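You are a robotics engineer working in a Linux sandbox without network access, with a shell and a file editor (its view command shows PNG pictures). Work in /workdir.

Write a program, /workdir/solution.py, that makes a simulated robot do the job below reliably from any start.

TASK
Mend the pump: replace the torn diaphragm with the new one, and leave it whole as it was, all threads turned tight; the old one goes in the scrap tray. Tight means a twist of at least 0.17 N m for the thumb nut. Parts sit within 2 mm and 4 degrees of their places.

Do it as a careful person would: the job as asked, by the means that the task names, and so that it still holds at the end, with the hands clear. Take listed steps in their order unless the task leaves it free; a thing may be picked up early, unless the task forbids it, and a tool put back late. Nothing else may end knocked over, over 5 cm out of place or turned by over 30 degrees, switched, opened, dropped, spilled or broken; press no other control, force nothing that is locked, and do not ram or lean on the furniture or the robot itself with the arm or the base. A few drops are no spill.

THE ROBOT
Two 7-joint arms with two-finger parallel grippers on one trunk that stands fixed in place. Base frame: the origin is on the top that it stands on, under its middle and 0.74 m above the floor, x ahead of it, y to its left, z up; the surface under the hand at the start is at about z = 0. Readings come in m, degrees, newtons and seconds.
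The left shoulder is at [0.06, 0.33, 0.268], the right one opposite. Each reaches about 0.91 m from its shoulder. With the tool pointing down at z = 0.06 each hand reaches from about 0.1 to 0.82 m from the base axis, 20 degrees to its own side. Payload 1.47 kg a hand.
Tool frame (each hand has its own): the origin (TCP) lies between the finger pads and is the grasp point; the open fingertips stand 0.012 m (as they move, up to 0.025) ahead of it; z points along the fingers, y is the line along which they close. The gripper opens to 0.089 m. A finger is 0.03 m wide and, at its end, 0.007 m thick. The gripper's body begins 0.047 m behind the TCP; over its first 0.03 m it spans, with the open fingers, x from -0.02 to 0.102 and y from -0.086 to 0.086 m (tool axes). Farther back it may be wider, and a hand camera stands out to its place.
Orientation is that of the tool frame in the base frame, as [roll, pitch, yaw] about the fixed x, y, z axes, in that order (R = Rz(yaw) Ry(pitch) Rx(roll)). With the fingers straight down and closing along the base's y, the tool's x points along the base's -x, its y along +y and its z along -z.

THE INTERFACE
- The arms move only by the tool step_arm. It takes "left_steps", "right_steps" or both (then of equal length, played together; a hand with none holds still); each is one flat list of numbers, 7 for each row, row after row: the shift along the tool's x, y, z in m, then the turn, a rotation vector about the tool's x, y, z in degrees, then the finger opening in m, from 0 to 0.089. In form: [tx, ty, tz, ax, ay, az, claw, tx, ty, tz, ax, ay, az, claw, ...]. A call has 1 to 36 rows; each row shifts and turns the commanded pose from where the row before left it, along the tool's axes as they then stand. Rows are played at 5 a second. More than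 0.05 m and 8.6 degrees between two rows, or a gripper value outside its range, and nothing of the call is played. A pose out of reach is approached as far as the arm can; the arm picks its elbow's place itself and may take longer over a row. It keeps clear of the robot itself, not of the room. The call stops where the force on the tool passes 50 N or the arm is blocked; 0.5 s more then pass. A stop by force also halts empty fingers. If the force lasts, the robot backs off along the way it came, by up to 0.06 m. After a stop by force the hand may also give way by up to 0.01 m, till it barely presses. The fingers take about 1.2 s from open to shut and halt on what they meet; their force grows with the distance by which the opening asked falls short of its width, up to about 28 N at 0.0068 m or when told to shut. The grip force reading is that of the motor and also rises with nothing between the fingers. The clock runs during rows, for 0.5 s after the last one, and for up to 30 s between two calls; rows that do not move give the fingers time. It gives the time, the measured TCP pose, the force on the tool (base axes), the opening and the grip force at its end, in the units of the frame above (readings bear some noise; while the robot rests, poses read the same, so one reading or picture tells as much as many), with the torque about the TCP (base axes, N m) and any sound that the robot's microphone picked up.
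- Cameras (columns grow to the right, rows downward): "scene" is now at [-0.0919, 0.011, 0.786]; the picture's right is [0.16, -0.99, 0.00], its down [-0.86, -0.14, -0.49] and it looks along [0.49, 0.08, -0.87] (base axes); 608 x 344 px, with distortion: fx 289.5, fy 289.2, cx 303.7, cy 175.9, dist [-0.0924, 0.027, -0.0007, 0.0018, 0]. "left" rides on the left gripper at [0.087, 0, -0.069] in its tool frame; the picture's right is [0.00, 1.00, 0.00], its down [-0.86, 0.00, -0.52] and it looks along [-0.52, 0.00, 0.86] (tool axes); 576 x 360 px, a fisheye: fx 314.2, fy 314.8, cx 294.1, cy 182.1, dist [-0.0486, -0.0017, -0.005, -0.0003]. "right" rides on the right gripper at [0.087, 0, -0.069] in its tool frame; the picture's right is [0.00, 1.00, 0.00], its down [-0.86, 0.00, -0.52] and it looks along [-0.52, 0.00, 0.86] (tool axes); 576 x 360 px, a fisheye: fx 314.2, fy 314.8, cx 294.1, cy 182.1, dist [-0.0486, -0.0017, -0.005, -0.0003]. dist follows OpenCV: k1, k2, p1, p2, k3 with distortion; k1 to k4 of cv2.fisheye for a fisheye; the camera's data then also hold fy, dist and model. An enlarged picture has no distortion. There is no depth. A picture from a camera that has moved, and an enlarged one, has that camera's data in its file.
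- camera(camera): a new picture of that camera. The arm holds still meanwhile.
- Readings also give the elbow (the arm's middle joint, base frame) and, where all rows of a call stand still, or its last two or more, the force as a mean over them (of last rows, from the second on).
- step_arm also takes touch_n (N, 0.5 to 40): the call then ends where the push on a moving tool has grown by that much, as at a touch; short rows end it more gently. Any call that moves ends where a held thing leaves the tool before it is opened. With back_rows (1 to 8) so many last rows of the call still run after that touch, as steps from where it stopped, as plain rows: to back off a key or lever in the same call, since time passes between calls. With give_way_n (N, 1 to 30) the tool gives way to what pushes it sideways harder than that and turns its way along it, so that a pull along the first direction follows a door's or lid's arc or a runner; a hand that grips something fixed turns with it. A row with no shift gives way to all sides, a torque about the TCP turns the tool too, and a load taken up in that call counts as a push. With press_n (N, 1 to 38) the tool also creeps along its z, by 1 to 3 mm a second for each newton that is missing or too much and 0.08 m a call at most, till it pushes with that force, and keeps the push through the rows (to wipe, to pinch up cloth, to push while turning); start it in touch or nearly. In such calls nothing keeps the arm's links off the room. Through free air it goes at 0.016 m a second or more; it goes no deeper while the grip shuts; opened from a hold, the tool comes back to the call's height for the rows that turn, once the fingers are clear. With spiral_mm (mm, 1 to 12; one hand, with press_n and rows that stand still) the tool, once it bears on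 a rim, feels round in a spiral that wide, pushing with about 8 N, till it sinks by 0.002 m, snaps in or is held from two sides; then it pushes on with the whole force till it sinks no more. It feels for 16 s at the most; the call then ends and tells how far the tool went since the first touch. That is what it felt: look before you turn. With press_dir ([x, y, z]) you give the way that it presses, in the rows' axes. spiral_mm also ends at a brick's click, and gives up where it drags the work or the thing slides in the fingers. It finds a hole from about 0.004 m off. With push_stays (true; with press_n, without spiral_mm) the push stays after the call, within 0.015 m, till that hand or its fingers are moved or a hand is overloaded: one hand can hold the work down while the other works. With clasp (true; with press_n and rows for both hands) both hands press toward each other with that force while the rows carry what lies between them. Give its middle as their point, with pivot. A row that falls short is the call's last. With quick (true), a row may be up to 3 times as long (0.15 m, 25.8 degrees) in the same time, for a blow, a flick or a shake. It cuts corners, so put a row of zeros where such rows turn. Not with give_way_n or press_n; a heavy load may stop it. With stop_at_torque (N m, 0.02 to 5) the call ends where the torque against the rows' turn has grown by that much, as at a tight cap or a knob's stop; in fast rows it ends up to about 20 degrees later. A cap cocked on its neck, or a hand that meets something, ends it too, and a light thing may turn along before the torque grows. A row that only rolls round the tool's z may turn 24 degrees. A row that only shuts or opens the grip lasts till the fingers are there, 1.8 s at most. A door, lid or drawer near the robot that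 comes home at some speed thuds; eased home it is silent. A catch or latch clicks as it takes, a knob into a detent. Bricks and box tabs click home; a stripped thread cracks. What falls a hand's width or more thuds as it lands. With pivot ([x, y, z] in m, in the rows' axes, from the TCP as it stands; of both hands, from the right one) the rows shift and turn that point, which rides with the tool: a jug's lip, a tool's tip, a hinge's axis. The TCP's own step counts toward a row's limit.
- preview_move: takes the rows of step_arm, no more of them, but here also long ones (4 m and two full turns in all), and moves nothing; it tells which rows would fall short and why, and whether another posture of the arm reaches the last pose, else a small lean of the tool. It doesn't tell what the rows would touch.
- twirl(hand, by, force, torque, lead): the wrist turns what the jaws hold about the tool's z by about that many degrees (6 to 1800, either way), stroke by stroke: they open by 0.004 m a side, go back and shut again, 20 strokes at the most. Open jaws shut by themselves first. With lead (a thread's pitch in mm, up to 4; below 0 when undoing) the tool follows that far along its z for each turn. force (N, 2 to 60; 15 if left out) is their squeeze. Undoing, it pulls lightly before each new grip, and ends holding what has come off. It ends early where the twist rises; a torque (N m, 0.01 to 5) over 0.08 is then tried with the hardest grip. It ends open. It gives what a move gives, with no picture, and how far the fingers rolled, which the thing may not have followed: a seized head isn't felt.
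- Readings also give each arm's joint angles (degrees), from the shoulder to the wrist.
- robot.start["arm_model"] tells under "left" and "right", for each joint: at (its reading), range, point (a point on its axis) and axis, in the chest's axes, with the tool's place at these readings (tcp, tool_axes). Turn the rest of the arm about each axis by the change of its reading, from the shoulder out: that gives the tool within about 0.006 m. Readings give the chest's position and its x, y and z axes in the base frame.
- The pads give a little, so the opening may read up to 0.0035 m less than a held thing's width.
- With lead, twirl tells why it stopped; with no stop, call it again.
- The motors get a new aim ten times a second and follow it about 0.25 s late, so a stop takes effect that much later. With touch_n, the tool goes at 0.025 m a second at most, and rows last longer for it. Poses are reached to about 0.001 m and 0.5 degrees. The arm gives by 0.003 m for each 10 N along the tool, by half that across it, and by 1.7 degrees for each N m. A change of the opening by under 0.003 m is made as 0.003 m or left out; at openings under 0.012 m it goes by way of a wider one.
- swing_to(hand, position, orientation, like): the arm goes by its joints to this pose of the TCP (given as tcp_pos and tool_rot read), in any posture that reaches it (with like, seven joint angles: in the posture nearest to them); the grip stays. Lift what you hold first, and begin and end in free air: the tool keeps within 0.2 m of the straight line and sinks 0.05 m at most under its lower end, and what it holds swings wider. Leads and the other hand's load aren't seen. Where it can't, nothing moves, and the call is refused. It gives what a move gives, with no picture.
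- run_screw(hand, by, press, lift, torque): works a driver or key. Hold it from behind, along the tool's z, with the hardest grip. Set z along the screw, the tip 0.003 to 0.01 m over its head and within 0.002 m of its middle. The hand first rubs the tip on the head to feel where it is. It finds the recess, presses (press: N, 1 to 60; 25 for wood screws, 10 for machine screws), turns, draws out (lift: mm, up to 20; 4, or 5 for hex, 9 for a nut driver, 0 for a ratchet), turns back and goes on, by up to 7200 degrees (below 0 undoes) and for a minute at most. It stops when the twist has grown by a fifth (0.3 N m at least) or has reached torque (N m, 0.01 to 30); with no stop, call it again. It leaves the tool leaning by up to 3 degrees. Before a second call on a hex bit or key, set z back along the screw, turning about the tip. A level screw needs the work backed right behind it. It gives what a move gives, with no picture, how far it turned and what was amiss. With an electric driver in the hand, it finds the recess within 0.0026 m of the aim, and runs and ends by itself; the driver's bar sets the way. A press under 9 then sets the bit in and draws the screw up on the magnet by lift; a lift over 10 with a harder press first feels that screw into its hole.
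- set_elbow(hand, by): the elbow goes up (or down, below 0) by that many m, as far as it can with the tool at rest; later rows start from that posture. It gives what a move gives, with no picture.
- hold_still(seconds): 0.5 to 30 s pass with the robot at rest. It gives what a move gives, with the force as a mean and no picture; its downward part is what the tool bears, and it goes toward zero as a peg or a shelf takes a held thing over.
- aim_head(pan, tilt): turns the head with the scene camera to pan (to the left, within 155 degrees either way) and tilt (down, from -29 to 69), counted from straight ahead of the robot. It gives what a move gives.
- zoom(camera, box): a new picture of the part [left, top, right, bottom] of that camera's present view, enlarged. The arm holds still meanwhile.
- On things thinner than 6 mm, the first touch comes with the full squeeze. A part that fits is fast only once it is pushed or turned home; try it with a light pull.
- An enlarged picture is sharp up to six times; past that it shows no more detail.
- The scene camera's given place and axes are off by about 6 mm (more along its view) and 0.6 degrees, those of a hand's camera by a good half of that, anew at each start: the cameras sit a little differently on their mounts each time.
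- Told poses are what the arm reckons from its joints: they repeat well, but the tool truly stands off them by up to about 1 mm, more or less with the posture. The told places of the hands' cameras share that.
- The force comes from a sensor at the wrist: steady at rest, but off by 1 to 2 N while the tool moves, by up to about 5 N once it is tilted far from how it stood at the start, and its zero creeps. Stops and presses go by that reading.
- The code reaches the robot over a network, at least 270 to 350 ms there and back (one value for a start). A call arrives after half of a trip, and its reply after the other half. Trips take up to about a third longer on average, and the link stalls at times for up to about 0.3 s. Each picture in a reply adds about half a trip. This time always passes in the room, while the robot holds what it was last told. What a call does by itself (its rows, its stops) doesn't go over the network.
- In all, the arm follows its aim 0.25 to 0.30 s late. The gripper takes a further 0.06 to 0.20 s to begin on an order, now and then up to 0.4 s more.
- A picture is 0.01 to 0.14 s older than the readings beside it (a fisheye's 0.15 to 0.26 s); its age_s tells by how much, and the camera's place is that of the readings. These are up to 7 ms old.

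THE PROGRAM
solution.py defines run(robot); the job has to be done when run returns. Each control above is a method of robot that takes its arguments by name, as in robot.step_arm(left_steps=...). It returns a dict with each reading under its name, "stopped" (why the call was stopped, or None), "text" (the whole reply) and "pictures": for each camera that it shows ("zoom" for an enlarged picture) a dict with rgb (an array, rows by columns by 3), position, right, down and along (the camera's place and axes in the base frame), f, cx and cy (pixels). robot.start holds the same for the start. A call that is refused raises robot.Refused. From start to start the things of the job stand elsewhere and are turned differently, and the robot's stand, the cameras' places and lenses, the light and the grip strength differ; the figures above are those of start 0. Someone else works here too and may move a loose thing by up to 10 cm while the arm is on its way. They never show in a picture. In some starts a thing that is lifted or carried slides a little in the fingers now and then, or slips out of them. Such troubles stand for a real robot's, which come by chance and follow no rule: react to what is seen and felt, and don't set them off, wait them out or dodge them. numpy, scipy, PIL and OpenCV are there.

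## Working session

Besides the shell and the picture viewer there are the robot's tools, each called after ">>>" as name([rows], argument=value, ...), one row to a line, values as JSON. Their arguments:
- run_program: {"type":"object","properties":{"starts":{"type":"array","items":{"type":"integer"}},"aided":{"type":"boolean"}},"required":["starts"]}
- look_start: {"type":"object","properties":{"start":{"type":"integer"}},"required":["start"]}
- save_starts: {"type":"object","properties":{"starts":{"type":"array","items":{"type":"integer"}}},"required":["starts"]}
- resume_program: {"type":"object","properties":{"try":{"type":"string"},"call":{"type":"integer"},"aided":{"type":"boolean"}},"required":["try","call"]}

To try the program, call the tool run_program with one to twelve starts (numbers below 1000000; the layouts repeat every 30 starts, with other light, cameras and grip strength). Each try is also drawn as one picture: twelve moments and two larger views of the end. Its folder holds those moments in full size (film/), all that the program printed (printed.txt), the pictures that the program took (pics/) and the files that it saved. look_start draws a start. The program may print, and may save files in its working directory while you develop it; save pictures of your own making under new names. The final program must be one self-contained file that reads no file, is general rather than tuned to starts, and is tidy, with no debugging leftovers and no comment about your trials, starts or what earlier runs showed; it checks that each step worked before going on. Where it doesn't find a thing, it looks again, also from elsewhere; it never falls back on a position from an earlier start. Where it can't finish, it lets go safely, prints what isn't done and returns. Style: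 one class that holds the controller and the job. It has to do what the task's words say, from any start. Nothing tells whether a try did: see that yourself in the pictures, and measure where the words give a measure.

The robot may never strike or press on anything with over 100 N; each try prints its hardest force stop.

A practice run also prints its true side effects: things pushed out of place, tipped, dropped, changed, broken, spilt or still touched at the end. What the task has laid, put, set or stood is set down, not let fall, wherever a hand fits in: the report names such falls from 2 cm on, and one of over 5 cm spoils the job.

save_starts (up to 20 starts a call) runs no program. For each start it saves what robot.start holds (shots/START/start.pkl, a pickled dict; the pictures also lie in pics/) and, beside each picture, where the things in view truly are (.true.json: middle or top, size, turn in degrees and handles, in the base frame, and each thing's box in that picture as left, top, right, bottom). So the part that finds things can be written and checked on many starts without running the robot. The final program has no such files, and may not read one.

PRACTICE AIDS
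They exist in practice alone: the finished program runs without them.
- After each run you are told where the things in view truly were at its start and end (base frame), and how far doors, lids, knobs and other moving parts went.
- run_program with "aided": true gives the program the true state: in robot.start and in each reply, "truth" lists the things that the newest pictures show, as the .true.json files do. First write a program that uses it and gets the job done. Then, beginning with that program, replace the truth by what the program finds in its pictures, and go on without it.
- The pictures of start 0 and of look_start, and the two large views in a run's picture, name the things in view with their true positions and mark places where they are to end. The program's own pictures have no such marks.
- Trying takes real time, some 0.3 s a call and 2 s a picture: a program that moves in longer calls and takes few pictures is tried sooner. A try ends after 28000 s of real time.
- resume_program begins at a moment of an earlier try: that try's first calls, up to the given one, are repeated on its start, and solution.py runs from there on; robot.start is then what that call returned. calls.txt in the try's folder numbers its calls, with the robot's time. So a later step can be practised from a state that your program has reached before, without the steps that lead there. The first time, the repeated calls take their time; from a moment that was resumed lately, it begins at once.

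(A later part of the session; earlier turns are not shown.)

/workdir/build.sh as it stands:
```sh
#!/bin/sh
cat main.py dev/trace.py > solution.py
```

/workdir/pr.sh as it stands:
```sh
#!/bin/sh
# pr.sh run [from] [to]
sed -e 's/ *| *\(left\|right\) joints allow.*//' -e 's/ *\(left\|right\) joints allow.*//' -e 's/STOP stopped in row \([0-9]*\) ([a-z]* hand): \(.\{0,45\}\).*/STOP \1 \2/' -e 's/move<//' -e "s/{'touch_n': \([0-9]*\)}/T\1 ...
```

```bash
cd /workdir && sed -n 800,1120p main.py; cat dev/trace.py
```

```text
        return (self.travel(raised(grip, thing.height + 0.005)) and self.reach_down(grip)
                and self.grasp(thing) and self.draw_off(thing, pose))

    def take_from_bench(self, thing):
        self.opening[self.hand] = thing.opening
        grip = next(filter(self.reaches, self.roomy_grips(thing, thing.pose)[:6]), None)
        if grip is None:
            self.use("left" if self.hand == "right" else "right")
            return False
        rise = max(HOVER_TIPS - thing.pose[2, 3], thing.height + 0.012) + self.fingertip(thing.opening) - thing.grip_z
        if not self.travel(raised(grip, rise)):
            return False
        place = thing.pose[:3, 3]
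        if not self.find(self.look_at(thing, thing.pose, 0.025), thing, place, 0.02):
            thing.lost = True
            return False
        heading = yaw_of(grip)
        if thing.period:
            heading += wrap(yaw_of(thing.pose) + 90 - heading, 180)
        if norm(thing.pose[:3, 3] - place) > 0.012 or abs(heading - yaw_of(grip)) > 15:
            return False
        if not (self.reach_down(pointing_down(thing.pose[:3, 3] + (0, 0, thing.grip_z), heading)) and self.grasp(thing)):
            return False
        self.hold(thing, *self.home_in(self.look_at(thing, thing.pose), thing, thing.pose, 3 * MM))
        return True

    def take(self, thing, *other_stops):
        """Gets a thing into the hand, from wherever it is now."""
        for _ in range(2 * TRIES):
            if thing.lost:
                self.search(thing)
                if thing.threaded and self.on_seat(thing):
                    thing.pose = raised(self.seat_of(thing), THREAD_TURNS * THREAD_PITCH)
            self.use_hand_for(thing, self.pump, *other_stops)
            if not self.on_seat(thing):
                taken = self.take_from_bench(thing)
            elif thing.threaded:
                taken = self.unscrew(thing)
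            else:
                taken = self.take_from_pump(thing)
            if taken and self.still_held():
                return
            self.still_held()
            self.let_go(thing)
        raise RuntimeError(f"could not take the {thing.name}")

    def carry_over(self, pose, height):
        """Brings the held thing to a height over a pose. Returns whether it is there."""
        arrived = self.travel(raised(pose, height) @ inv(self.in_hand))
        return self.still_held() and arrived

    def line_up(self, pose, height):
        """Brings the held thing exactly over a pose, also if it has slid on the way."""
        if not (self.carry_over(pose, height) and self.check_hold()):
            return False
        self.move(raised(pose, height) @ inv(self.in_hand))
        return self.still_held()

    def height_over(self, pose):
        return (self.tool() @ self.in_hand)[2, 3] - pose[2, 3]

    def lower_onto(self, pose, stages=()):
        """Lowers the held thing till it touches. Returns how far over the pose that was.

        Each stage is a height over the pose and the pace down to it; the last bit is slow.
        """
        for height, pace in (*stages, (6 * MM, 4 * MM), (-7 * MM, MM)):
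            if self.height_over(pose) > height + MM and self.move(raised(pose, height) @ inv(self.in_hand), pace, touch_n=4):
                break
        return self.height_over(pose)

    def set_down(self, pose):
        """Lowers the held thing onto a pose and lets go there. Returns whether it stands there."""
        thing = self.held
        height = self.lower_onto(pose)
        if not self.still_held() or height < -6 * MM or height > 9 * MM:
            return False
        self.let_go(thing)
        thing.pose = pose
        return True

    def seen_at(self, thing, tolerance):
        """Backs off from a thing just put down and looks whether it stands where it was put."""
        self.lift(max(0.04, TRAVEL_Z - self.tool()[2, 3]))
        seen, agreement = self.home_in(self.look_at(thing, thing.pose, 0.02), thing, thing.pose, tolerance + 2 * MM)
        thing.lost = agreement < 0.2 or norm(seen[:3, 3] - thing.pose[:3, 3]) > tolerance
        return not thing.lost

    def put_on_bench(self, thing):
        pose = self.free_place(thing)
        if self.carry_over(pose, HOVER_TIPS) and self.set_down(pose):
            return True
        if self.held:
            self.clutter[norm(BENCH - pose[:2, 3], axis=2) < 0.02] = 0.05
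        return False

    def tray_in_place(self):
        """Looks whether the tray is where it was known to be; if not, finds it."""
        before = self.tray.pose
        seen, agreement = self.home_in(self.look_at(self.tray, before, 0.02), self.tray, before, 0.01)
        if agreement > 0.25:
            self.tray.pose = seen
        else:
            self.search(self.tray)
        return norm(self.tray.pose[:3, 3] - before[:3, 3]) < 0.01

    def put_in_tray(self, thing):
        middle = self.tray.pose[:3, 3] + (0, 0, 4 * MM)
        pose = self.standing(middle, yaw_of(self.roomy_grips(thing, upright(middle))[0]))
        return (self.carry_over(pose, HOVER_TIPS) and self.tray_in_place() and self.carry_over(pose, HOVER_TIPS)
                and self.set_down(pose) and self.seen_at(thing, 0.01) and self.tray_in_place())

    def put_in_pump(self, thing):
        pose = self.seat_of(thing)
        if not thing.period:
            pose = self.standing(pose[:3, 3], self.seat_heading())
        tips = STUD_TOP - pose[2, 3]
        if not self.line_up(pose, tips + 0.014):
            return False
        mouth = tips if thing.period else 4 * MM
        height = self.lower_onto(pose, [(mouth + 3 * MM, 4 * MM), (mouth - 6 * MM, 1.2 * MM)])
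        if self.still_held() and height > 2 * MM:
            self.play([frame()] * 2, press_n=6, spiral_mm=4)
            height = self.height_over(pose)
        if not self.still_held():
            return False
        if height > 2 * MM:
            self.lift(TRAVEL_Z - self.tool()[2, 3], 0.008)
            if self.still_held():
                self.put_on_bench(thing)
            return False
        self.let_go(thing)
        thing.pose = pose
        return self.seen_at(thing, 2 * MM)

    def bring(self, thing, put, *other_stops):
        for _ in range(TRIES):
            if self.held is None:
                self.take(thing, *other_stops)
            if put(thing):
                return
        raise RuntimeError(f"could not put the {thing.name} in its place")

    # ------------------------------------------------------------------ the thumb nuts

    def risen(self, nut):
        return nut.pose[2, 3] - self.seat_of(nut)[2, 3]

    def straddle(self, nut, wind):
        """Puts the open jaws round a nut on its stud, with the wrist wound ready."""
        position = self.seat_of(nut)[:3, 3] + (0, 0, self.risen(nut) + nut.grip_z)
        self.opening[self.hand] = nut.opening
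        if norm(self.tool()[:3, 3] - position) > 0.01:
            if not self.travel(pointing_down((*position[:2], TRAVEL_Z), yaw_of(self.tool()))):
                return False
        self.roll(self.wind() - wind)
        return self.reach_down(pointing_down(position, yaw_of(self.tool())))

    def holds_fast(self):
        """Whether the gripped nut resists a light pull; a free one is left a little higher."""
        before = self.tool()
        if not self.lift(4 * MM, MM, touch_n=4) or self.read("finger_gap") < 0.02:
            return False
        self.move(before)
        return True

    def stroke(self, nut, angle, **options):
        """Turns the gripped nut, going along with its thread."""
        rise = max(-THREAD_PITCH * angle / 360, -THREAD_PITCH - self.risen(nut))
        nut.pose = raised(nut.pose, rise)
        return self.roll(angle, -rise, **options)

    def swing_back(self, nut, wind):
        self.jaws(nut.width + 0.009)
        self.roll(self.wind() - wind)

    def unscrew(self, nut):
        """Turns a nut off its stud. Returns whether it is in the hand."""
        if not self.straddle(nut, -STROKE / 2):
            return False
        for _ in range(2 * THREAD_TURNS):
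            if not self.grasp(nut):
                return False
            self.stroke(nut, -STROKE)
            if self.risen(nut) > (THREAD_TURNS - 0.5) * THREAD_PITCH and not self.holds_fast():
                return self.draw_off(nut, upright(self.tool()[:3, 3] - (0, 0, nut.grip_z)))
            self.swing_back(nut, -STROKE / 2)
        return False

    def start_thread(self, nut):
        """Sets the held nut on its stud and turns it till the thread has it."""
        seat = self.seat_of(nut)
        tip = STUD_TOP - seat[2, 3]
        if not self.carry_over(self.standing(seat[:3, 3], yaw_of(self.tool())), tip + 0.024):
            return False
        self.roll(self.wind() - STROKE / 2)
        pose = self.standing(seat[:3, 3], yaw_of(self.tool()))
        if not self.line_up(pose, tip + 0.022):
            return False
        height = self.lower_onto(raised(pose, tip)) + tip
        if self.still_held() and height > tip - 2 * MM:
            self.play([frame()] * 2, press_n=5, spiral_mm=3)
        if self.still_held():
            self.play([self.in_hand @ frame(turn=(0, 0, -8)) @ inv(self.in_hand)] * 36, press_n=4)
        caught = self.still_held() and self.height_over(seat) < tip and self.holds_fast()
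        if caught:
            self.let_go(nut)
            nut.pose = raised(seat, (THREAD_TURNS - 1) * THREAD_PITCH)
        elif self.still_held():
            self.lift(TRAVEL_Z - self.tool()[2, 3], 0.008)
            if self.still_held():
                self.put_on_bench(nut)
        return caught

    def run_down(self, nut):
        """Turns a started nut down, slowly near the end, and tightens it."""
        if not self.straddle(nut, STROKE / 2):
            raise RuntimeError(f"could not reach the {nut.name}")
        for _ in range(2 * THREAD_TURNS):
            if not self.grasp(nut):
                break
            pace = 23.5 if self.risen(nut) > 0.5 * THREAD_PITCH else 8.4
            if self.stroke(nut, STROKE, pace=pace, stop_at_torque=0.14) and self.tighten(nut):
                return
            self.swing_back(nut, STROKE / 2)
        raise RuntimeError(f"the {nut.name} did not come tight")

    def tighten(self, nut):
        """Turns a nut on that is nearly home. Returns whether it bore the twist."""
        self.swing_back(nut, 30)
        stopped = self.call("twirl", hand=self.hand, by=90, force=30, torque=TWIST, lead=THREAD_PITCH / MM)
        self.jaws(nut.opening)
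        tight = "rose to the torque" in (stopped or "")
        if tight:
            nut.pose = self.seat_of(nut)
            print(f"The {nut.name} bears a twist of {TWIST} N m.")
        return tight

    def screw_on(self, nut):
        self.bring(nut, self.start_thread)
        self.run_down(nut)

    def check_tight(self, nut):
        if not (self.straddle(nut, 30) and self.tighten(nut)):
            self.run_down(nut)

    # ------------------------------------------------------------------ the job

    def give_up(self):
        """Puts down what is in the hand, if it can, and gets the hands clear."""
        try:
            if self.still_held():
                self.put_on_bench(self.held)
        except (RuntimeError, self.robot.Refused) as trouble:
            print("Could not put the part down:", trouble)
        if self.still_held() and not self.lift(-self.tool()[2, 3], 4 * MM, touch_n=4):
            print(f"The {self.held.name} is still in the hand.")
            return
        self.held = None
        self.jaws(min(float(self.read("finger_gap")) + 0.016, 0.089))

    def run(self):
        steps = [("find the parts", self.get_bearings, ())]
        steps += [(f"take off the {part.name}", self.bring, (part, self.put_on_bench))
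                  for part in (*self.nuts, self.head, self.plate)]
        steps += [("lay the torn diaphragm in the tray", self.bring, (self.old, self.put_in_tray, self.tray))]
        steps += [(f"fit the {part.name}", self.bring, (part, self.put_in_pump))
                  for part in (self.new, self.plate, self.head)]
        steps += [(f"screw on the {nut.name}", self.screw_on, (nut,)) for nut in self.nuts]
        steps += [(f"check the {self.nuts[0].name}", self.check_tight, (self.nuts[0],))]
        for number, (_, action, arguments) in enumerate(steps):
            try:
                action(*arguments)
            except (RuntimeError, self.robot.Refused) as trouble:
                print(f"Stopped: {trouble}. Not done:", "; ".join(step[0] for step in steps[number:]))
                self.give_up()
                break
        else:
            print("The pump is mended.")
        self.rest()


def run(robot):
    PumpMender(robot).run()


def _trace():
    import pickle, sys, time
    np.set_printoptions(precision=4, suppress=True, linewidth=250)
    C = PumpMender
    import builtins
    OUT = open('trace.txt', 'w', buffering=1)
    def print(*a): builtins.print(*a, file=OUT)
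    def both(*a): builtins.print(*a); print('###', *a)
    globals()['print'] = both
    LOG = []
    N = [0]
    def short(T): return '(%.1f %.1f %.1f y%.1f t%.1f)' % (*(T[:3, 3] * 1e3), yaw_of(T), np.degrees(np.arccos(min(1, abs(T[2, 2])))))
    def chain():
        f = sys._getframe(2); names = []
        while f and len(names) < 9:
            if f.f_code.co_name not in ('play', 'call', 'f', 'g', 'run', '<module>', '_real_run', 'look_at', 'move'): names.append(f.f_code.co_name)
            if f.f_code.co_name == 'run': break
            f = f.f_back
        return '<'.join(names[:3])
    class Spy:
        def __init__(s, robot): s._r = robot; s.start = robot.start; s.Refused = robot.Refused; s.truth = None; s.pic = None
        def __getattr__(s, name):
            def f(**k):
                N[0] += 1
                r = getattr(s._r, name)(**k)
                if name == 'zoom': s.truth = r.get('truth'); s.pic = r['pictures']['zoom']['rgb']
                if name == 'preview_move' and 'short' in r['text']: print('   preview:', r['text'][:200].replace('\n', ' '))
                return r
            return f
    init = C.__init__
    def __init__(self, robot): init(self, Spy(robot))
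    C.__init__ = __init__
    call = C.call
    def f(self, control, **k):
        st = call(self, control, **k); r = self.state; h = self.hand
        if control != 'hold_still':
            more = [l for l in r['text'].split('\n') if not l.startswith(('left_', 'right_', 'chest', 'head', 'clock', 'stopped'))]
            print('%3d %6.1f %s %s %s F%s Tz%.2f g%.1f/%.0f w%.0f %s %s %s' % (N[0], r['clock'], h[0], chain(), short(self.tool()), r[h + '_wrist_force'], r[h + '_wrist_torque'][2], r[h + '_finger_gap'] * 1e3, r[h + '_grasp_force'], self.wind(), {a: b for a, b in k.items() if 'steps' not in a} or '', ('STOP ' + st[:150]) if st else '', ' | '.join(l for l in more if 'joints allow' not in l)[:300]))
        return st
    C.call = f
    look = C.look
    def g(self, *a, **k):
        v = look(self, *a, **k); v.n = N[0]
        tr = [t for t in self.robot.truth or [] if 'centre' in t and any(w in t['name'] for w in ('thumb', 'diaph', 'valve', 'pump head', 'scrap'))]
        LOG.append(dict(n=N[0], who=chain(), args=a, png=cv2.imencode('.png', self.robot.pic)[1], truth=tr, colour=dict(self.bench_colour), hand=self.hand,
                        view={x: getattr(v, x) for x in ('camera', 'pose', 'tool', 'gap', 'f', 'centre')},
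                        poses={t.name: t.pose for t in self.things + [self.whole_pump]}, held=self.held and self.held.name, in_hand=self.in_hand))
        print('%3d look %s' % (N[0], chain()), ' '.join('%s(%d %d %d y%d t%d)' % (t['name'][:9].replace(' ', '_'), *np.rint(np.array(t['centre']) * 1e3), t['yaw'], t['tilt']) for t in tr if norm(np.array(t['centre'][:2]) - a[0][:2]) < a[1] + 0.01 and t['name'] != 'valve'))
        return v
    C.look = g
    def wrap_(name, show):
        real = getattr(C, name)
        def f(self, *a, **k):
            t0 = time.process_time(); r = real(self, *a, **k); print('      %s %s [%.1fs]' % (name, show(self, r, *a), time.process_time() - t0)); return r
        setattr(C, name, f)
    wrap_('settle', lambda s, r, v, t, p, *_: '%s %s -> %s a=%.2f' % (t.name, short(p), short(r[0]), r[1]))
    wrap_('candidates', lambda s, r, v, t, *_: t.name + ' ' + ' '.join('%s l=%.2f a=%.2f' % (short(p), l, a) for p, l, a in r))
    wrap_('hold', lambda s, r, *_: 'in_hand ' + short(s.in_hand) + ' c=%.2f' % s.clearness)
    wrap_('check_hold', lambda s, r, *_: '%s in_hand %s a=%.2f' % (r, short(s.in_hand), s.clearness))
    wrap_('survey', lambda s, r: 'pump ' + short(s.whole_pump.pose) + ' mount %s' % (s.mount[s.hand][:3, 3] * 1e3))
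    wrap_('free_place', lambda s, r, *_: short(r))
    wrap_('lower_onto', lambda s, r, *_: '%.1f mm' % (r * 1e3))
    real_run = C.run
    def f(self):
        try: real_run(self)
        except Exception:
            import traceback; print(traceback.format_exc()); raise
        finally: pickle.dump(dict(looks=LOG, clutter=self.clutter), open('log.pkl', 'wb'))
    C.run = f


_trace()
```

```bash
cd /workdir && ./build.sh && grep -n '###' runs/015_start{1,2,3,4}/trace.txt | cut -c1-200; W=170 ./pr.sh 015_start2 | grep -v '^ ' | awk 'NR>20' | cut -c1-150 | head -150
```

```text
runs/015_start1/trace.txt:336:### The first thumb nut bears a twist of 0.25 N m.
runs/015_start1/trace.txt:398:### The second thumb nut bears a twist of 0.25 N m.
runs/015_start1/trace.txt:408:### The first thumb nut bears a twist of 0.25 N m.
runs/015_start1/trace.txt:409:### The pump is mended.
runs/015_start2/trace.txt:381:### The first thumb nut bears a twist of 0.25 N m.
runs/015_start2/trace.txt:443:### The second thumb nut bears a twist of 0.25 N m.
runs/015_start2/trace.txt:453:### The first thumb nut bears a twist of 0.25 N m.
runs/015_start2/trace.txt:454:### The pump is mended.
runs/015_start3/trace.txt:88:### The first thumb nut has left the fingers.
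runs/015_start3/trace.txt:214:### Stopped: could not take the first thumb nut. Not done: take off the first thumb nut; take off the second thumb nut; take off the pump head; take off the valve plate; 
runs/015_start4/trace.txt:336:### The first thumb nut bears a twist of 0.25 N m.
runs/015_start4/trace.txt:399:### The second thumb nut bears a twist of 0.25 N m.
runs/015_start4/trace.txt:409:### The first thumb nut bears a twist of 0.25 N m.
runs/015_start4/trace.txt:410:### The pump is mended.
121  281.7 r travel<carry_over<put_on_bench (309.0 237.7 150.4 y89.8 t0.1) F[0.3, 0.0, -0.5] Tz-0.01 g24.8/28 w17   
122  283.4 r travel<carry_over<put_on_bench (307.8 238.3 69.5 y90.0 t0.1) F[0.2, -0.1, -0.6] Tz-0.02 g24.8/28 w15   
123  286.1 r lower_onto<set_down<put_on_bench (308.3 236.8 34.2 y90.0 t0.1) F[0.1, 0.0, -0.6] Tz0.00 g24.8/28 w15 T4  
124  288.9 r lower_onto<set_down<put_on_bench (309.1 238.0 29.2 y90.0 t0.1) F[0.2, -0.2, 0.6] Tz0.00 g24.8/28 w15 T4 STOP 9 the force on the tool chan
125  290.2 r jaws<let_go<set_down (308.7 236.7 29.3 y90.0 t0.1) F[0.2, 0.1, -0.3] Tz0.00 g40.0/0 w15   
126  292.5 r travel<take_from_pump<take (308.0 236.6 149.2 y90.0 t0.2) F[0.2, 0.0, -0.1] Tz-0.01 g73.9/0 w17   
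127  295.2 r travel<take_from_pump<take (248.2 71.1 150.4 y90.5 t0.3) F[0.2, 0.0, -0.2] Tz-0.01 g73.9/0 w26   
128  296.5 r travel<take_from_pump<take (248.5 69.6 118.0 y90.0 t0.1) F[0.2, 0.2, -0.6] Tz-0.03 g73.9/0 w24   
129  298.4 r reach_down<take_from_pump<take (247.5 67.7 117.9 y90.5 t0.1) F[0.1, 0.0, -0.3] Tz-0.01 g73.9/0 w24   
130  300.5 r reach_down<take_from_pump<take (248.3 70.0 95.5 y90.5 t0.1) F[0.0, -0.1, -0.2] Tz0.00 g73.9/0 w23 T5  
131  302.7 r jaws<grasp<take_from_pump (248.3 70.1 95.7 y90.5 t0.1) F[0.1, -0.1, 0.1] Tz-0.01 g54.1/27 w23   
132  305.9 r lift<draw_off<take_from_pump (248.3 69.9 150.1 y90.5 t0.1) F[0.3, -0.1, -1.1] Tz-0.02 g54.1/28 w25 T10  
134  309.2 r travel<carry_over<put_on_bench (307.7 -158.9 149.8 y89.6 t0.1) F[0.1, -0.3, -0.8] Tz-0.02 g54.1/28 w57   
135  310.7 r travel<carry_over<put_on_bench (308.1 -157.5 65.5 y90.2 t0.2) F[0.0, 0.1, -0.9] Tz-0.01 g54.1/28 w56   
136  313.5 r lower_onto<set_down<put_on_bench (308.4 -157.5 31.6 y90.1 t0.2) F[0.1, 0.1, -0.9] Tz-0.01 g54.1/28 w56 T4  
137  316.2 r lower_onto<set_down<put_on_bench (308.8 -157.7 25.8 y90.1 t0.1) F[0.3, 0.0, 0.1] Tz-0.01 g54.1/27 w56 T4 STOP 9 the force on the tool cha
138  317.7 r jaws<let_go<set_down (308.8 -157.6 25.7 y90.1 t0.1) F[0.2, 0.0, -0.1] Tz-0.01 g73.6/0 w56   
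139  320.1 r travel<take_from_pump<take (307.9 -158.2 150.6 y90.1 t0.1) F[0.1, 0.1, -0.1] Tz-0.02 g73.6/0 w57   
140  322.4 r travel<take_from_pump<take (249.2 70.7 150.1 y90.0 t0.0) F[0.0, 0.0, -0.2] Tz0.00 g73.6/0 w25   
141  323.7 r travel<take_from_pump<take (248.3 69.5 110.3 y90.1 t0.1) F[0.2, 0.1, -0.1] Tz-0.01 g73.6/0 w23   
142  324.8 r reach_down<take_from_pump<take (248.3 69.4 110.1 y90.6 t0.2) F[0.2, 0.1, 0.0] Tz-0.01 g73.6/0 w24   
143  327.4 r reach_down<take_from_pump<take (247.7 69.2 75.8 y90.1 t0.3) F[0.1, 0.1, -0.1] Tz-0.01 g73.6/0 w20 T5  
144  329.7 r jaws<grasp<take_from_pump (247.8 69.1 75.9 y90.1 t0.3) F[0.2, -0.1, 0.2] Tz0.00 g54.1/28 w20   
145  333.6 r lift<draw_off<take_from_pump (248.6 69.0 149.7 y90.1 t0.3) F[0.2, 0.2, -1.1] Tz-0.02 g54.1/28 w25 T10  
147  337.7 r travel<carry_over<put_on_bench (416.7 -219.2 149.8 y120.3 t0.3) F[0.0, 0.0, -0.9] Tz-0.01 g54.1/28 w101   
148  339.5 r travel<carry_over<put_on_bench (415.1 -218.1 65.1 y119.7 t0.2) F[-0.1, 0.1, -0.9] Tz0.00 g54.1/28 w102   
149  342.2 r lower_onto<set_down<put_on_bench (417.1 -218.7 32.4 y120.2 t0.4) F[0.2, 0.0, -0.8] Tz0.00 g54.1/28 w103 T4  
150  345.1 r lower_onto<set_down<put_on_bench (416.3 -218.8 26.1 y120.2 t0.4) F[0.2, 0.0, 0.1] Tz-0.01 g54.1/28 w103 T4 STOP 10 the force on the tool 
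151  346.5 r jaws<let_go<set_down (416.2 -218.8 26.0 y120.2 t0.4) F[0.2, 0.0, -0.2] Tz-0.01 g73.6/0 w103   
152  348.9 r travel<take_from_pump<take (416.4 -219.2 149.8 y120.2 t0.4) F[0.0, 0.1, -0.3] Tz-0.01 g32.0/0 w101   
153  352.4 r travel<take_from_pump<take (249.7 69.2 150.0 y90.3 t0.1) F[0.2, 0.2, -0.2] Tz-0.01 g32.0/0 w26   
154  353.7 r travel<take_from_pump<take (247.4 70.4 96.9 y90.4 t0.1) F[0.0, 0.2, 0.1] Tz-0.01 g32.0/0 w22   
155  355.7 r reach_down<take_from_pump<take (247.6 70.2 96.8 y89.9 t0.4) F[0.2, 0.1, -0.3] Tz-0.01 g32.0/0 w22   
156  357.6 r reach_down<take_from_pump<take (247.9 69.3 77.4 y90.4 t0.0) F[0.2, 0.1, 0.0] Tz-0.01 g32.0/0 w21 T5  
157  359.3 r jaws<grasp<take_from_pump (247.9 69.3 77.6 y90.4 t0.0) F[0.2, 0.0, 0.0] Tz-0.01 g16.0/28 w21   
158  363.1 r lift<draw_off<take_from_pump (248.0 69.4 149.7 y90.4 t0.0) F[0.0, 0.0, -0.3] Tz-0.02 g16.0/28 w25 T10  
159  368.3 r travel<carry_over<put_in_tray (236.4 -50.0 150.6 y-59.9 t0.3) F[-0.1, -0.1, -0.3] Tz-0.02 g16.0/28 w-104   
160  369.9 r travel<carry_over<put_in_tray (236.1 -48.9 74.9 y-60.2 t0.1) F[0.3, -0.4, -0.4] Tz-0.01 g16.0/28 w-108   
162 look tray_in_place<put_in_tray<bring torn_diap(236 -49 51 y119 t0) scrap_tra(238 -50 11 y22 t0)
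163  373.6 r travel<carry_over<put_in_tray (235.5 -49.6 149.8 y-60.2 t0.0) F[0.1, -0.1, -0.4] Tz-0.02 g16.0/28 w-105   
164  375.2 r travel<carry_over<put_in_tray (237.1 -49.1 75.8 y-59.8 t0.4) F[0.0, 0.0, -0.3] Tz0.00 g16.0/28 w-107   
165  377.9 r lower_onto<set_down<put_in_tray (236.3 -49.7 41.9 y-59.8 t0.3) F[0.2, 0.2, -0.3] Tz-0.01 g16.0/28 w-114 T4  
166  380.7 r lower_onto<set_down<put_in_tray (236.1 -49.4 35.2 y-60.2 t0.3) F[0.4, 0.0, 0.0] Tz0.00 g16.0/28 w-116 T4 STOP 10 the force on the tool ch
167  382.3 r jaws<let_go<set_down (236.1 -49.4 35.1 y-60.2 t0.3) F[0.1, 0.0, -0.3] Tz-0.01 g31.7/0 w-116   
168  384.4 r lift<seen_at<put_in_tray (235.7 -49.6 150.9 y-60.3 t0.3) F[0.2, 0.2, -0.5] Tz-0.01 g31.7/0 w-105   
170 look seen_at<put_in_tray<bring torn_diap(236 -49 11 y119 t0) scrap_tra(238 -50 11 y22 t0)
172 look tray_in_place<put_in_tray<bring torn_diap(236 -49 11 y119 t0) scrap_tra(238 -50 11 y22 t0)
174  393.9 r travel<take_from_bench<take (186.5 177.0 150.8 y90.3 t0.4) F[0.1, 0.0, -0.2] Tz-0.01 g31.7/0 w4   
175  395.5 r travel<take_from_bench<take (187.4 178.7 65.3 y90.0 t0.2) F[0.2, -0.1, -0.1] Tz-0.01 g31.7/0 w-2   
177 look take_from_bench<take<bring new_diaph(187 179 7 y-161 t0)
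178  399.0 r reach_down<take_from_bench<take (187.4 178.7 65.1 y90.0 t0.2) F[0.2, -0.1, -0.2] Tz-0.01 g31.7/0 w-2   
179  401.8 r reach_down<take_from_bench<take (186.6 178.2 31.4 y89.9 t0.4) F[0.1, 0.1, -0.2] Tz0.00 g31.7/0 w-4 T5  
180  403.4 r jaws<grasp<take_from_bench (186.4 178.1 31.4 y90.0 t0.4) F[0.2, 0.0, 0.0] Tz-0.01 g16.0/28 w-4   
182 look take_from_bench<take<bring new_diaph(186 179 7 y-161 t0)
183  407.6 r travel<carry_over<line_up (186.5 177.8 150.9 y90.0 t0.3) F[0.5, 0.1, -0.3] Tz-0.02 g16.0/28 w4   
184  409.6 r travel<carry_over<line_up (248.1 69.4 149.7 y89.9 t0.3) F[0.2, -0.1, -0.1] Tz0.00 g16.0/28 w25   
185  410.7 r travel<carry_over<line_up (247.8 70.2 142.9 y90.5 t0.4) F[0.1, 0.0, -0.4] Tz-0.02 g16.0/28 w25   
187 look check_hold<line_up<put_in_pump new_diaph(248 71 119 y-160 t0)
188  413.9 r line_up<put_in_pump<bring (247.9 70.1 143.0 y90.4 t0.4) F[0.1, 0.1, -0.4] Tz-0.01 g16.0/28 w25   
189  417.8 r lower_onto<put_in_pump<bring (248.3 68.9 85.1 y90.5 t0.9) F[0.1, -0.1, -0.4] Tz0.00 g16.0/28 w20 T4  
190  420.1 r lower_onto<put_in_pump<bring (248.5 69.5 79.6 y90.5 t0.5) F[0.0, -0.1, -0.4] Tz-0.01 g16.0/28 w18 T4 STOP 7 the force on the tool changed
191  429.4 r put_in_pump<bring (247.6 68.1 76.9 y90.1 t1.3) F[0.6, 0.6, 0.1] Tz-0.01 g16.0/28 w19 {'press_n': 6, 'spiral_mm': 4} STOP 2 it sank and be
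192  431.0 r jaws<let_go<put_in_pump (247.6 68.1 76.8 y90.1 t1.3) F[0.3, 0.0, -0.3] Tz-0.02 g31.7/0 w19   
193  432.8 r lift<seen_at<put_in_pump (247.5 67.9 150.5 y90.0 t1.4) F[0.1, -0.2, -0.4] Tz0.00 g31.7/0 w27   
195 look seen_at<put_in_pump<bring new_diaph(248 70 53 y-161 t0)
197  438.3 r travel<take_from_bench<take (416.6 -219.3 149.9 y120.2 t0.3) F[-0.1, 0.0, -0.2] Tz0.00 g73.3/0 w105   
198  440.0 r travel<take_from_bench<take (415.6 -217.4 59.3 y120.1 t0.2) F[0.1, -0.1, -0.2] Tz-0.02 g73.3/0 w103   
200 look take_from_bench<take<bring valve_pla(416 -218 10 y-60 t0) pump_valv(410 -209 22 y-60 t0) pump_valv(422 -228 22 y-60 t0)
201  443.7 r reach_down<take_from_bench<take (416.4 -218.5 59.7 y120.1 t0.4) F[0.0, 0.1, -0.2] Tz-0.01 g73.3/0 w102   
202  446.3 r reach_down<take_from_bench<take (416.5 -218.5 25.0 y120.2 t0.1) F[0.1, -0.1, -0.3] Tz-0.01 g73.3/0 w102 T5  
203  448.7 r jaws<grasp<take_from_bench (416.3 -218.6 24.9 y120.2 t0.1) F[0.2, 0.1, -0.4] Tz0.00 g54.1/28 w102   
205 look take_from_bench<take<bring valve_pla(416 -218 10 y-60 t0) pump_valv(410 -209 22 y-60 t0) pump_valv(422 -228 22 y-60 t0)
206  452.9 r travel<carry_over<line_up (416.7 -219.0 150.9 y120.2 t0.1) F[0.3, -0.1, -0.9] Tz-0.01 g54.1/28 w105   
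207  456.2 r travel<carry_over<line_up (247.8 70.1 150.4 y90.3 t0.4) F[0.2, 0.4, -0.5] Tz-0.02 g54.1/27 w26   
208  457.4 r travel<carry_over<line_up (247.7 68.7 136.8 y90.4 t0.2) F[0.1, 0.0, -1.0] Tz-0.01 g54.1/28 w24   
210 look check_hold<line_up<put_in_pump new_diaph(248 70 53 y-161 t0) valve_pla(248 69 122 y-90 t0) pump_valv(248 81 134 y-90 t0) pump_valv(248 58 134
211  460.4 r line_up<put_in_pump<bring (248.6 69.7 136.9 y89.8 t0.5) F[0.2, -0.2, -1.0] Tz0.00 g54.1/28 w24   
212  461.9 r lower_onto<put_in_pump<bring (248.3 69.3 126.0 y90.4 t0.2) F[0.1, -0.1, -1.0] Tz-0.01 g54.1/28 w23 T4  
213  464.4 r lower_onto<put_in_pump<bring (247.8 69.9 116.4 y90.4 t0.5) F[0.1, -0.2, -1.2] Tz0.00 g54.1/28 w22 T4  
214  467.1 r lower_onto<put_in_pump<bring (247.7 69.3 80.8 y89.8 t0.4) F[0.1, -0.1, -1.0] Tz0.00 g54.1/28 w18 T4  
215  469.8 r lower_onto<put_in_pump<bring (248.2 70.4 74.9 y90.3 t0.1) F[0.1, -0.5, 0.3] Tz-0.01 g54.1/28 w17 T4 STOP 10 the force on the tool changed
216  471.3 r jaws<let_go<put_in_pump (248.3 70.5 74.9 y90.3 t0.1) F[0.2, -0.1, -0.2] Tz0.00 g73.6/0 w17   
217  473.3 r lift<seen_at<put_in_pump (248.3 69.9 150.5 y90.3 t0.0) F[0.3, -0.2, -0.3] Tz-0.01 g73.6/0 w25   
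219 look seen_at<put_in_pump<bring new_diaph(248 70 53 y-161 t0) valve_pla(248 71 60 y-90 t0) pump_valv(248 82 72 y-90 t0) pump_valv(248 59 72 y-90 t0
221  478.3 r travel<take_from_bench<take (307.8 -158.7 150.2 y89.8 t0.2) F[0.2, 0.0, -0.4] Tz-0.01 g73.6/0 w63   
222  480.2 r travel<take_from_bench<take (308.4 -158.5 57.8 y89.9 t0.3) F[0.1, 0.2, -0.2] Tz-0.01 g73.6/0 w61   
224 look take_from_bench<take<bring pump_head(253 -164 9 y-91 t0)
225  483.9 r jaws<let_go<take (308.4 -158.6 57.6 y89.9 t0.3) F[0.1, 0.0, -0.2] Tz-0.01 g73.6/0 w61   
226  486.9 r travel<search<take (308.4 -157.9 249.9 y89.9 t0.3) F[0.2, -0.1, -0.6] Tz-0.01 g73.6/0 w63   
228 look search<take<bring pump_head(253 -164 9 y-91 t0) torn_diap(236 -49 11 y119 t0) scrap_tra(238 -50 11 y22 t0)
230  491.8 r travel<take_from_bench<take (252.8 -164.2 249.5 y88.9 t0.1) F[0.1, 0.3, -0.1] Tz-0.01 g73.6/0 w60   
231  494.2 r travel<take_from_bench<take (252.1 -164.5 57.5 y88.9 t0.1) F[0.0, -0.2, -0.3] Tz-0.01 g73.6/0 w59   
233 look take_from_bench<take<bring pump_head(253 -164 9 y-91 t0)
234  497.8 r reach_down<take_from_bench<take (254.2 -164.5 57.8 y88.9 t0.1) F[0.1, -0.1, -0.4] Tz-0.01 g73.6/0 w59   
235  500.6 r reach_down<take_from_bench<take (253.3 -164.6 26.0 y89.0 t0.0) F[0.0, -0.1, -0.3] Tz0.00 g73.6/0 w58 T5  
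236  502.8 r jaws<grasp<take_from_bench (253.2 -164.7 26.1 y88.5 t0.1) F[0.1, -0.1, -0.2] Tz-0.01 g54.1/28 w58   
238 look take_from_bench<take<bring pump_head(253 -164 9 y-91 t0)
239  507.0 r travel<carry_over<line_up (253.7 -164.4 149.5 y88.5 t0.1) F[0.1, -0.1, -1.3] Tz-0.02 g54.1/28 w60   
240  509.7 r travel<carry_over<line_up (247.4 70.5 148.9 y90.0 t0.2) F[0.1, -0.1, -1.0] Tz-0.01 g54.1/28 w25   
241  510.8 r travel<carry_over<line_up (247.8 68.8 138.7 y90.0 t0.2) F[0.1, 0.0, -0.9] Tz-0.01 g54.1/27 w24   
243 look check_hold<line_up<put_in_pump new_diaph(248 70 53 y-161 t0) valve_pla(248 71 60 y-90 t0) pump_head(248 70 121 y-90 t0) pump_valv(248 82 72 y
244  513.8 r line_up<put_in_pump<bring (247.8 69.7 138.1 y90.0 t0.2) F[0.0, 0.0, -1.0] Tz-0.01 g54.1/28 w24   
245  515.4 r lower_onto<put_in_pump<bring (248.9 69.0 127.0 y90.0 t0.3) F[0.1, -0.1, -1.1] Tz0.00 g54.1/28 w22 T4  
246  517.9 r lower_onto<put_in_pump<bring (247.7 69.4 117.6 y90.0 t0.2) F[0.2, -0.2, -1.0] Tz-0.01 g54.1/27 w22 T4  
247  519.9 r lower_onto<put_in_pump<bring (248.3 69.8 105.7 y90.0 t0.2) F[0.1, -0.2, 0.6] Tz-0.01 g54.1/28 w20 T4 STOP 4 the force on the tool changed
248  525.5 r put_in_pump<bring (247.5 68.3 105.8 y90.2 t0.5) F[0.1, 0.5, -0.1] Tz-0.01 g54.1/28 w21 {'press_n': 6, 'spiral_mm': 4} STOP 2 it sank and 
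249  527.6 r lift<put_in_pump<bring (247.3 67.7 149.8 y90.1 t0.5) F[0.2, -0.1, -1.2] Tz0.00 g54.1/28 w26   
251  530.9 r travel<carry_over<put_on_bench (308.0 -159.1 150.0 y90.2 t0.1) F[0.1, 0.1, -1.1] Tz-0.01 g54.1/28 w64   
252  532.4 r travel<carry_over<put_on_bench (308.9 -157.6 66.4 y89.8 t0.1) F[0.1, 0.1, -1.2] Tz0.00 g54.1/28 w62   
253  535.1 r lower_onto<set_down<put_on_bench (307.8 -159.0 32.3 y90.2 t0.2) F[0.1, -0.1, -1.0] Tz0.00 g54.1/28 w60 T4  
254  537.9 r lower_onto<set_down<put_on_bench (308.5 -158.8 26.1 y90.2 t0.1) F[0.0, -0.1, 0.0] Tz-0.01 g54.1/28 w59 T4 STOP 9 the force on the tool ch
255  539.3 r jaws<let_go<set_down (308.5 -158.8 26.1 y90.2 t0.1) F[0.2, -0.2, -0.3] Tz-0.01 g73.6/0 w59   
257  542.4 r travel<take_from_bench<take (308.1 -158.5 150.0 y90.1 t0.1) F[0.1, 0.0, -0.4] Tz-0.01 g73.6/0 w64   
258  544.2 r travel<take_from_bench<take (307.8 -158.7 57.4 y90.2 t0.3) F[0.0, -0.1, -0.3] Tz-0.01 g73.6/0 w62   
260 look take_from_bench<take<bring pump_head(308 -158 9 y-90 t0)
261  547.7 r reach_down<take_from_bench<take (308.9 -158.6 57.7 y90.2 t0.2) F[0.2, -0.1, -0.3] Tz-0.02 g73.6/0 w62   
262  550.5 r reach_down<take_from_bench<take (308.5 -159.0 25.5 y90.7 t0.2) F[0.0, 0.0, -0.2] Tz0.00 g73.6/0 w59 T5  
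263  552.7 r jaws<grasp<take_from_bench (308.3 -159.1 25.5 y90.6 t0.2) F[-0.1, -0.1, 0.1] Tz0.00 g54.1/28 w59   
265 look take_from_bench<take<bring pump_head(308 -158 9 y-90 t0)
266  557.0 r travel<carry_over<line_up (308.2 -158.5 149.7 y90.7 t0.2) F[0.2, 0.1, -1.4] Tz-0.01 g54.1/28 w64   
267  559.6 r travel<carry_over<line_up (247.7 69.7 149.4 y90.7 t0.2) F[0.2, -0.2, -1.2] Tz-0.01 g54.1/27 w25   
268  560.7 r travel<carry_over<line_up (247.6 68.7 137.5 y90.1 t0.3) F[0.1, 0.0, -1.1] Tz-0.01 g54.1/28 w24   
270 look check_hold<line_up<put_in_pump new_diaph(248 70 53 y-161 t0) valve_pla(248 71 60 y-90 t0) pump_head(248 70 121 y-90 t0) pump_valv(248 82 72 y
271  563.9 r line_up<put_in_pump<bring (248.9 68.7 137.5 y90.1 t0.3) F[0.2, 0.0, -1.0] Tz-0.01 g54.1/28 w24   
272  565.4 r lower_onto<put_in_pump<bring (248.1 69.1 126.4 y90.6 t0.2) F[0.2, -0.2, -0.9] Tz0.01 g54.1/28 w23 T4  
273  567.9 r lower_onto<put_in_pump<bring (248.0 68.8 117.1 y90.6 t0.2) F[0.1, -0.1, -0.9] Tz0.00 g54.1/27 w22 T4  
274  569.6 r lower_onto<put_in_pump<bring (247.8 69.4 101.9 y90.7 t0.2) F[0.2, 0.0, -1.0] Tz0.00 g54.1/28 w20 T4  
275  572.1 r lower_onto<put_in_pump<bring (248.4 69.4 95.8 y90.1 t0.2) F[0.3, -0.1, -0.1] Tz-0.01 g54.1/28 w20 T4 STOP 9 the force on the tool changed
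276  573.6 r jaws<let_go<put_in_pump (248.3 68.4 95.8 y90.1 t0.2) F[0.1, -0.1, -0.2] Tz0.00 g73.6/0 w20   
277  575.1 r lift<seen_at<put_in_pump (247.8 68.8 150.0 y90.1 t0.1) F[0.1, -0.2, -0.4] Tz-0.01 g73.6/0 w25   
279 look seen_at<put_in_pump<bring new_diaph(248 70 53 y-161 t0) valve_pla(248 71 60 y-90 t0) pump_head(248 71 79 y-90 t0)
281  579.5 r travel<take_from_bench<take (271.5 178.1 149.4 y90.2 t0.2) F[0.0, 0.0, -0.5] Tz0.00 g39.7/0 w11   
282  581.1 r travel<take_from_bench<take (271.8 177.5 65.7 y90.2 t0.2) F[0.0, 0.0, 0.0] Tz-0.01 g39.7/0 w7   
284 look take_from_bench<take<bring thumb_nut(272 177 8 y23 t0)
285  584.7 r reach_down<take_from_bench<take (272.0 176.6 65.3 y89.7 t0.3) F[0.2, -0.1, -0.2] Tz-0.01 g39.7/0 w7   
286  587.7 r reach_down<take_from_bench<take (272.2 176.7 29.0 y90.2 t0.2) F[0.2, -0.1, -0.2] Tz0.00 g39.7/0 w5 T5  
287  589.4 r jaws<grasp<take_from_bench (272.1 176.5 29.0 y90.2 t0.2) F[0.2, -0.1, 0.0] Tz-0.01 g23.2/28 w5   
289 look take_from_bench<take<bring thumb_nut(272 177 8 y23 t0)
290  593.8 r travel<carry_over<start_thread (271.8 176.1 151.1 y90.2 t0.2) F[0.1, -0.1, -0.6] Tz-0.01 g23.2/28 w11   
291  595.8 r travel<carry_over<start_thread (248.3 40.2 151.1 y90.1 t0.2) F[0.1, -0.3, -0.5] Tz-0.01 g23.2/28 w31   
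292  598.0 r roll<start_thread<bring (247.6 40.7 150.4 y-150.8 t0.3) F[0.1, -0.1, -0.7] Tz-0.01 g23.2/28 w149   
294 look check_hold<line_up<start_thread new_diaph(248 70 53 y-161 t0) valve_pla(248 71 60 y-90 t0) pump_head(248 71 79 y-90 t0) thumb_nut(247 41 130 
295  601.0 r line_up<start_thread<bring (248.9 41.0 149.8 y-150.7 t0.3) F[0.2, -0.1, -0.8] Tz0.00 g23.2/27 w149   
296  603.0 r lower_onto<start_thread<bring (247.9 39.9 132.3 y-150.7 t0.2) F[0.2, -0.1, -0.6] Tz0.00 g23.2/28 w148 T4  
297  606.3 r lower_onto<start_thread<bring (248.7 40.7 122.6 y-150.7 t0.4) F[0.5, 0.0, 0.0] Tz0.00 g23.2/28 w148 T4 STOP 12 the force on the tool chan
298  614.4 r start_thread<bring<screw_on (248.1 40.9 121.9 y-79.1 t0.3) F[-0.6, 0.6, 4.2] Tz0.01 g23.2/28 w-141 {'press_n': 4}  
299  616.0 r lift<holds_fast<start_thread (248.1 40.8 121.9 y-79.2 t0.3) F[0.4, 0.7, 0.3] Tz-0.02 g23.2/28 w-141 T4 STOP 4 the force on the tool chang
300  617.1 r holds_fast<start_thread<bring (248.1 40.9 121.9 y-78.6 t0.2) F[0.4, 2.4, -1.0] Tz0.00 g23.2/28 w-141   
301  618.6 r jaws<let_go<start_thread (248.2 39.8 121.7 y-78.6 t0.2) F[0.3, -0.3, -0.2] Tz0.00 g40.3/0 w-140   
302  622.3 r roll<straddle<run_down (248.2 40.3 121.4 y-148.0 t0.4) F[0.1, -0.7, -0.5] Tz0.01 g40.3/0 w150   
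```

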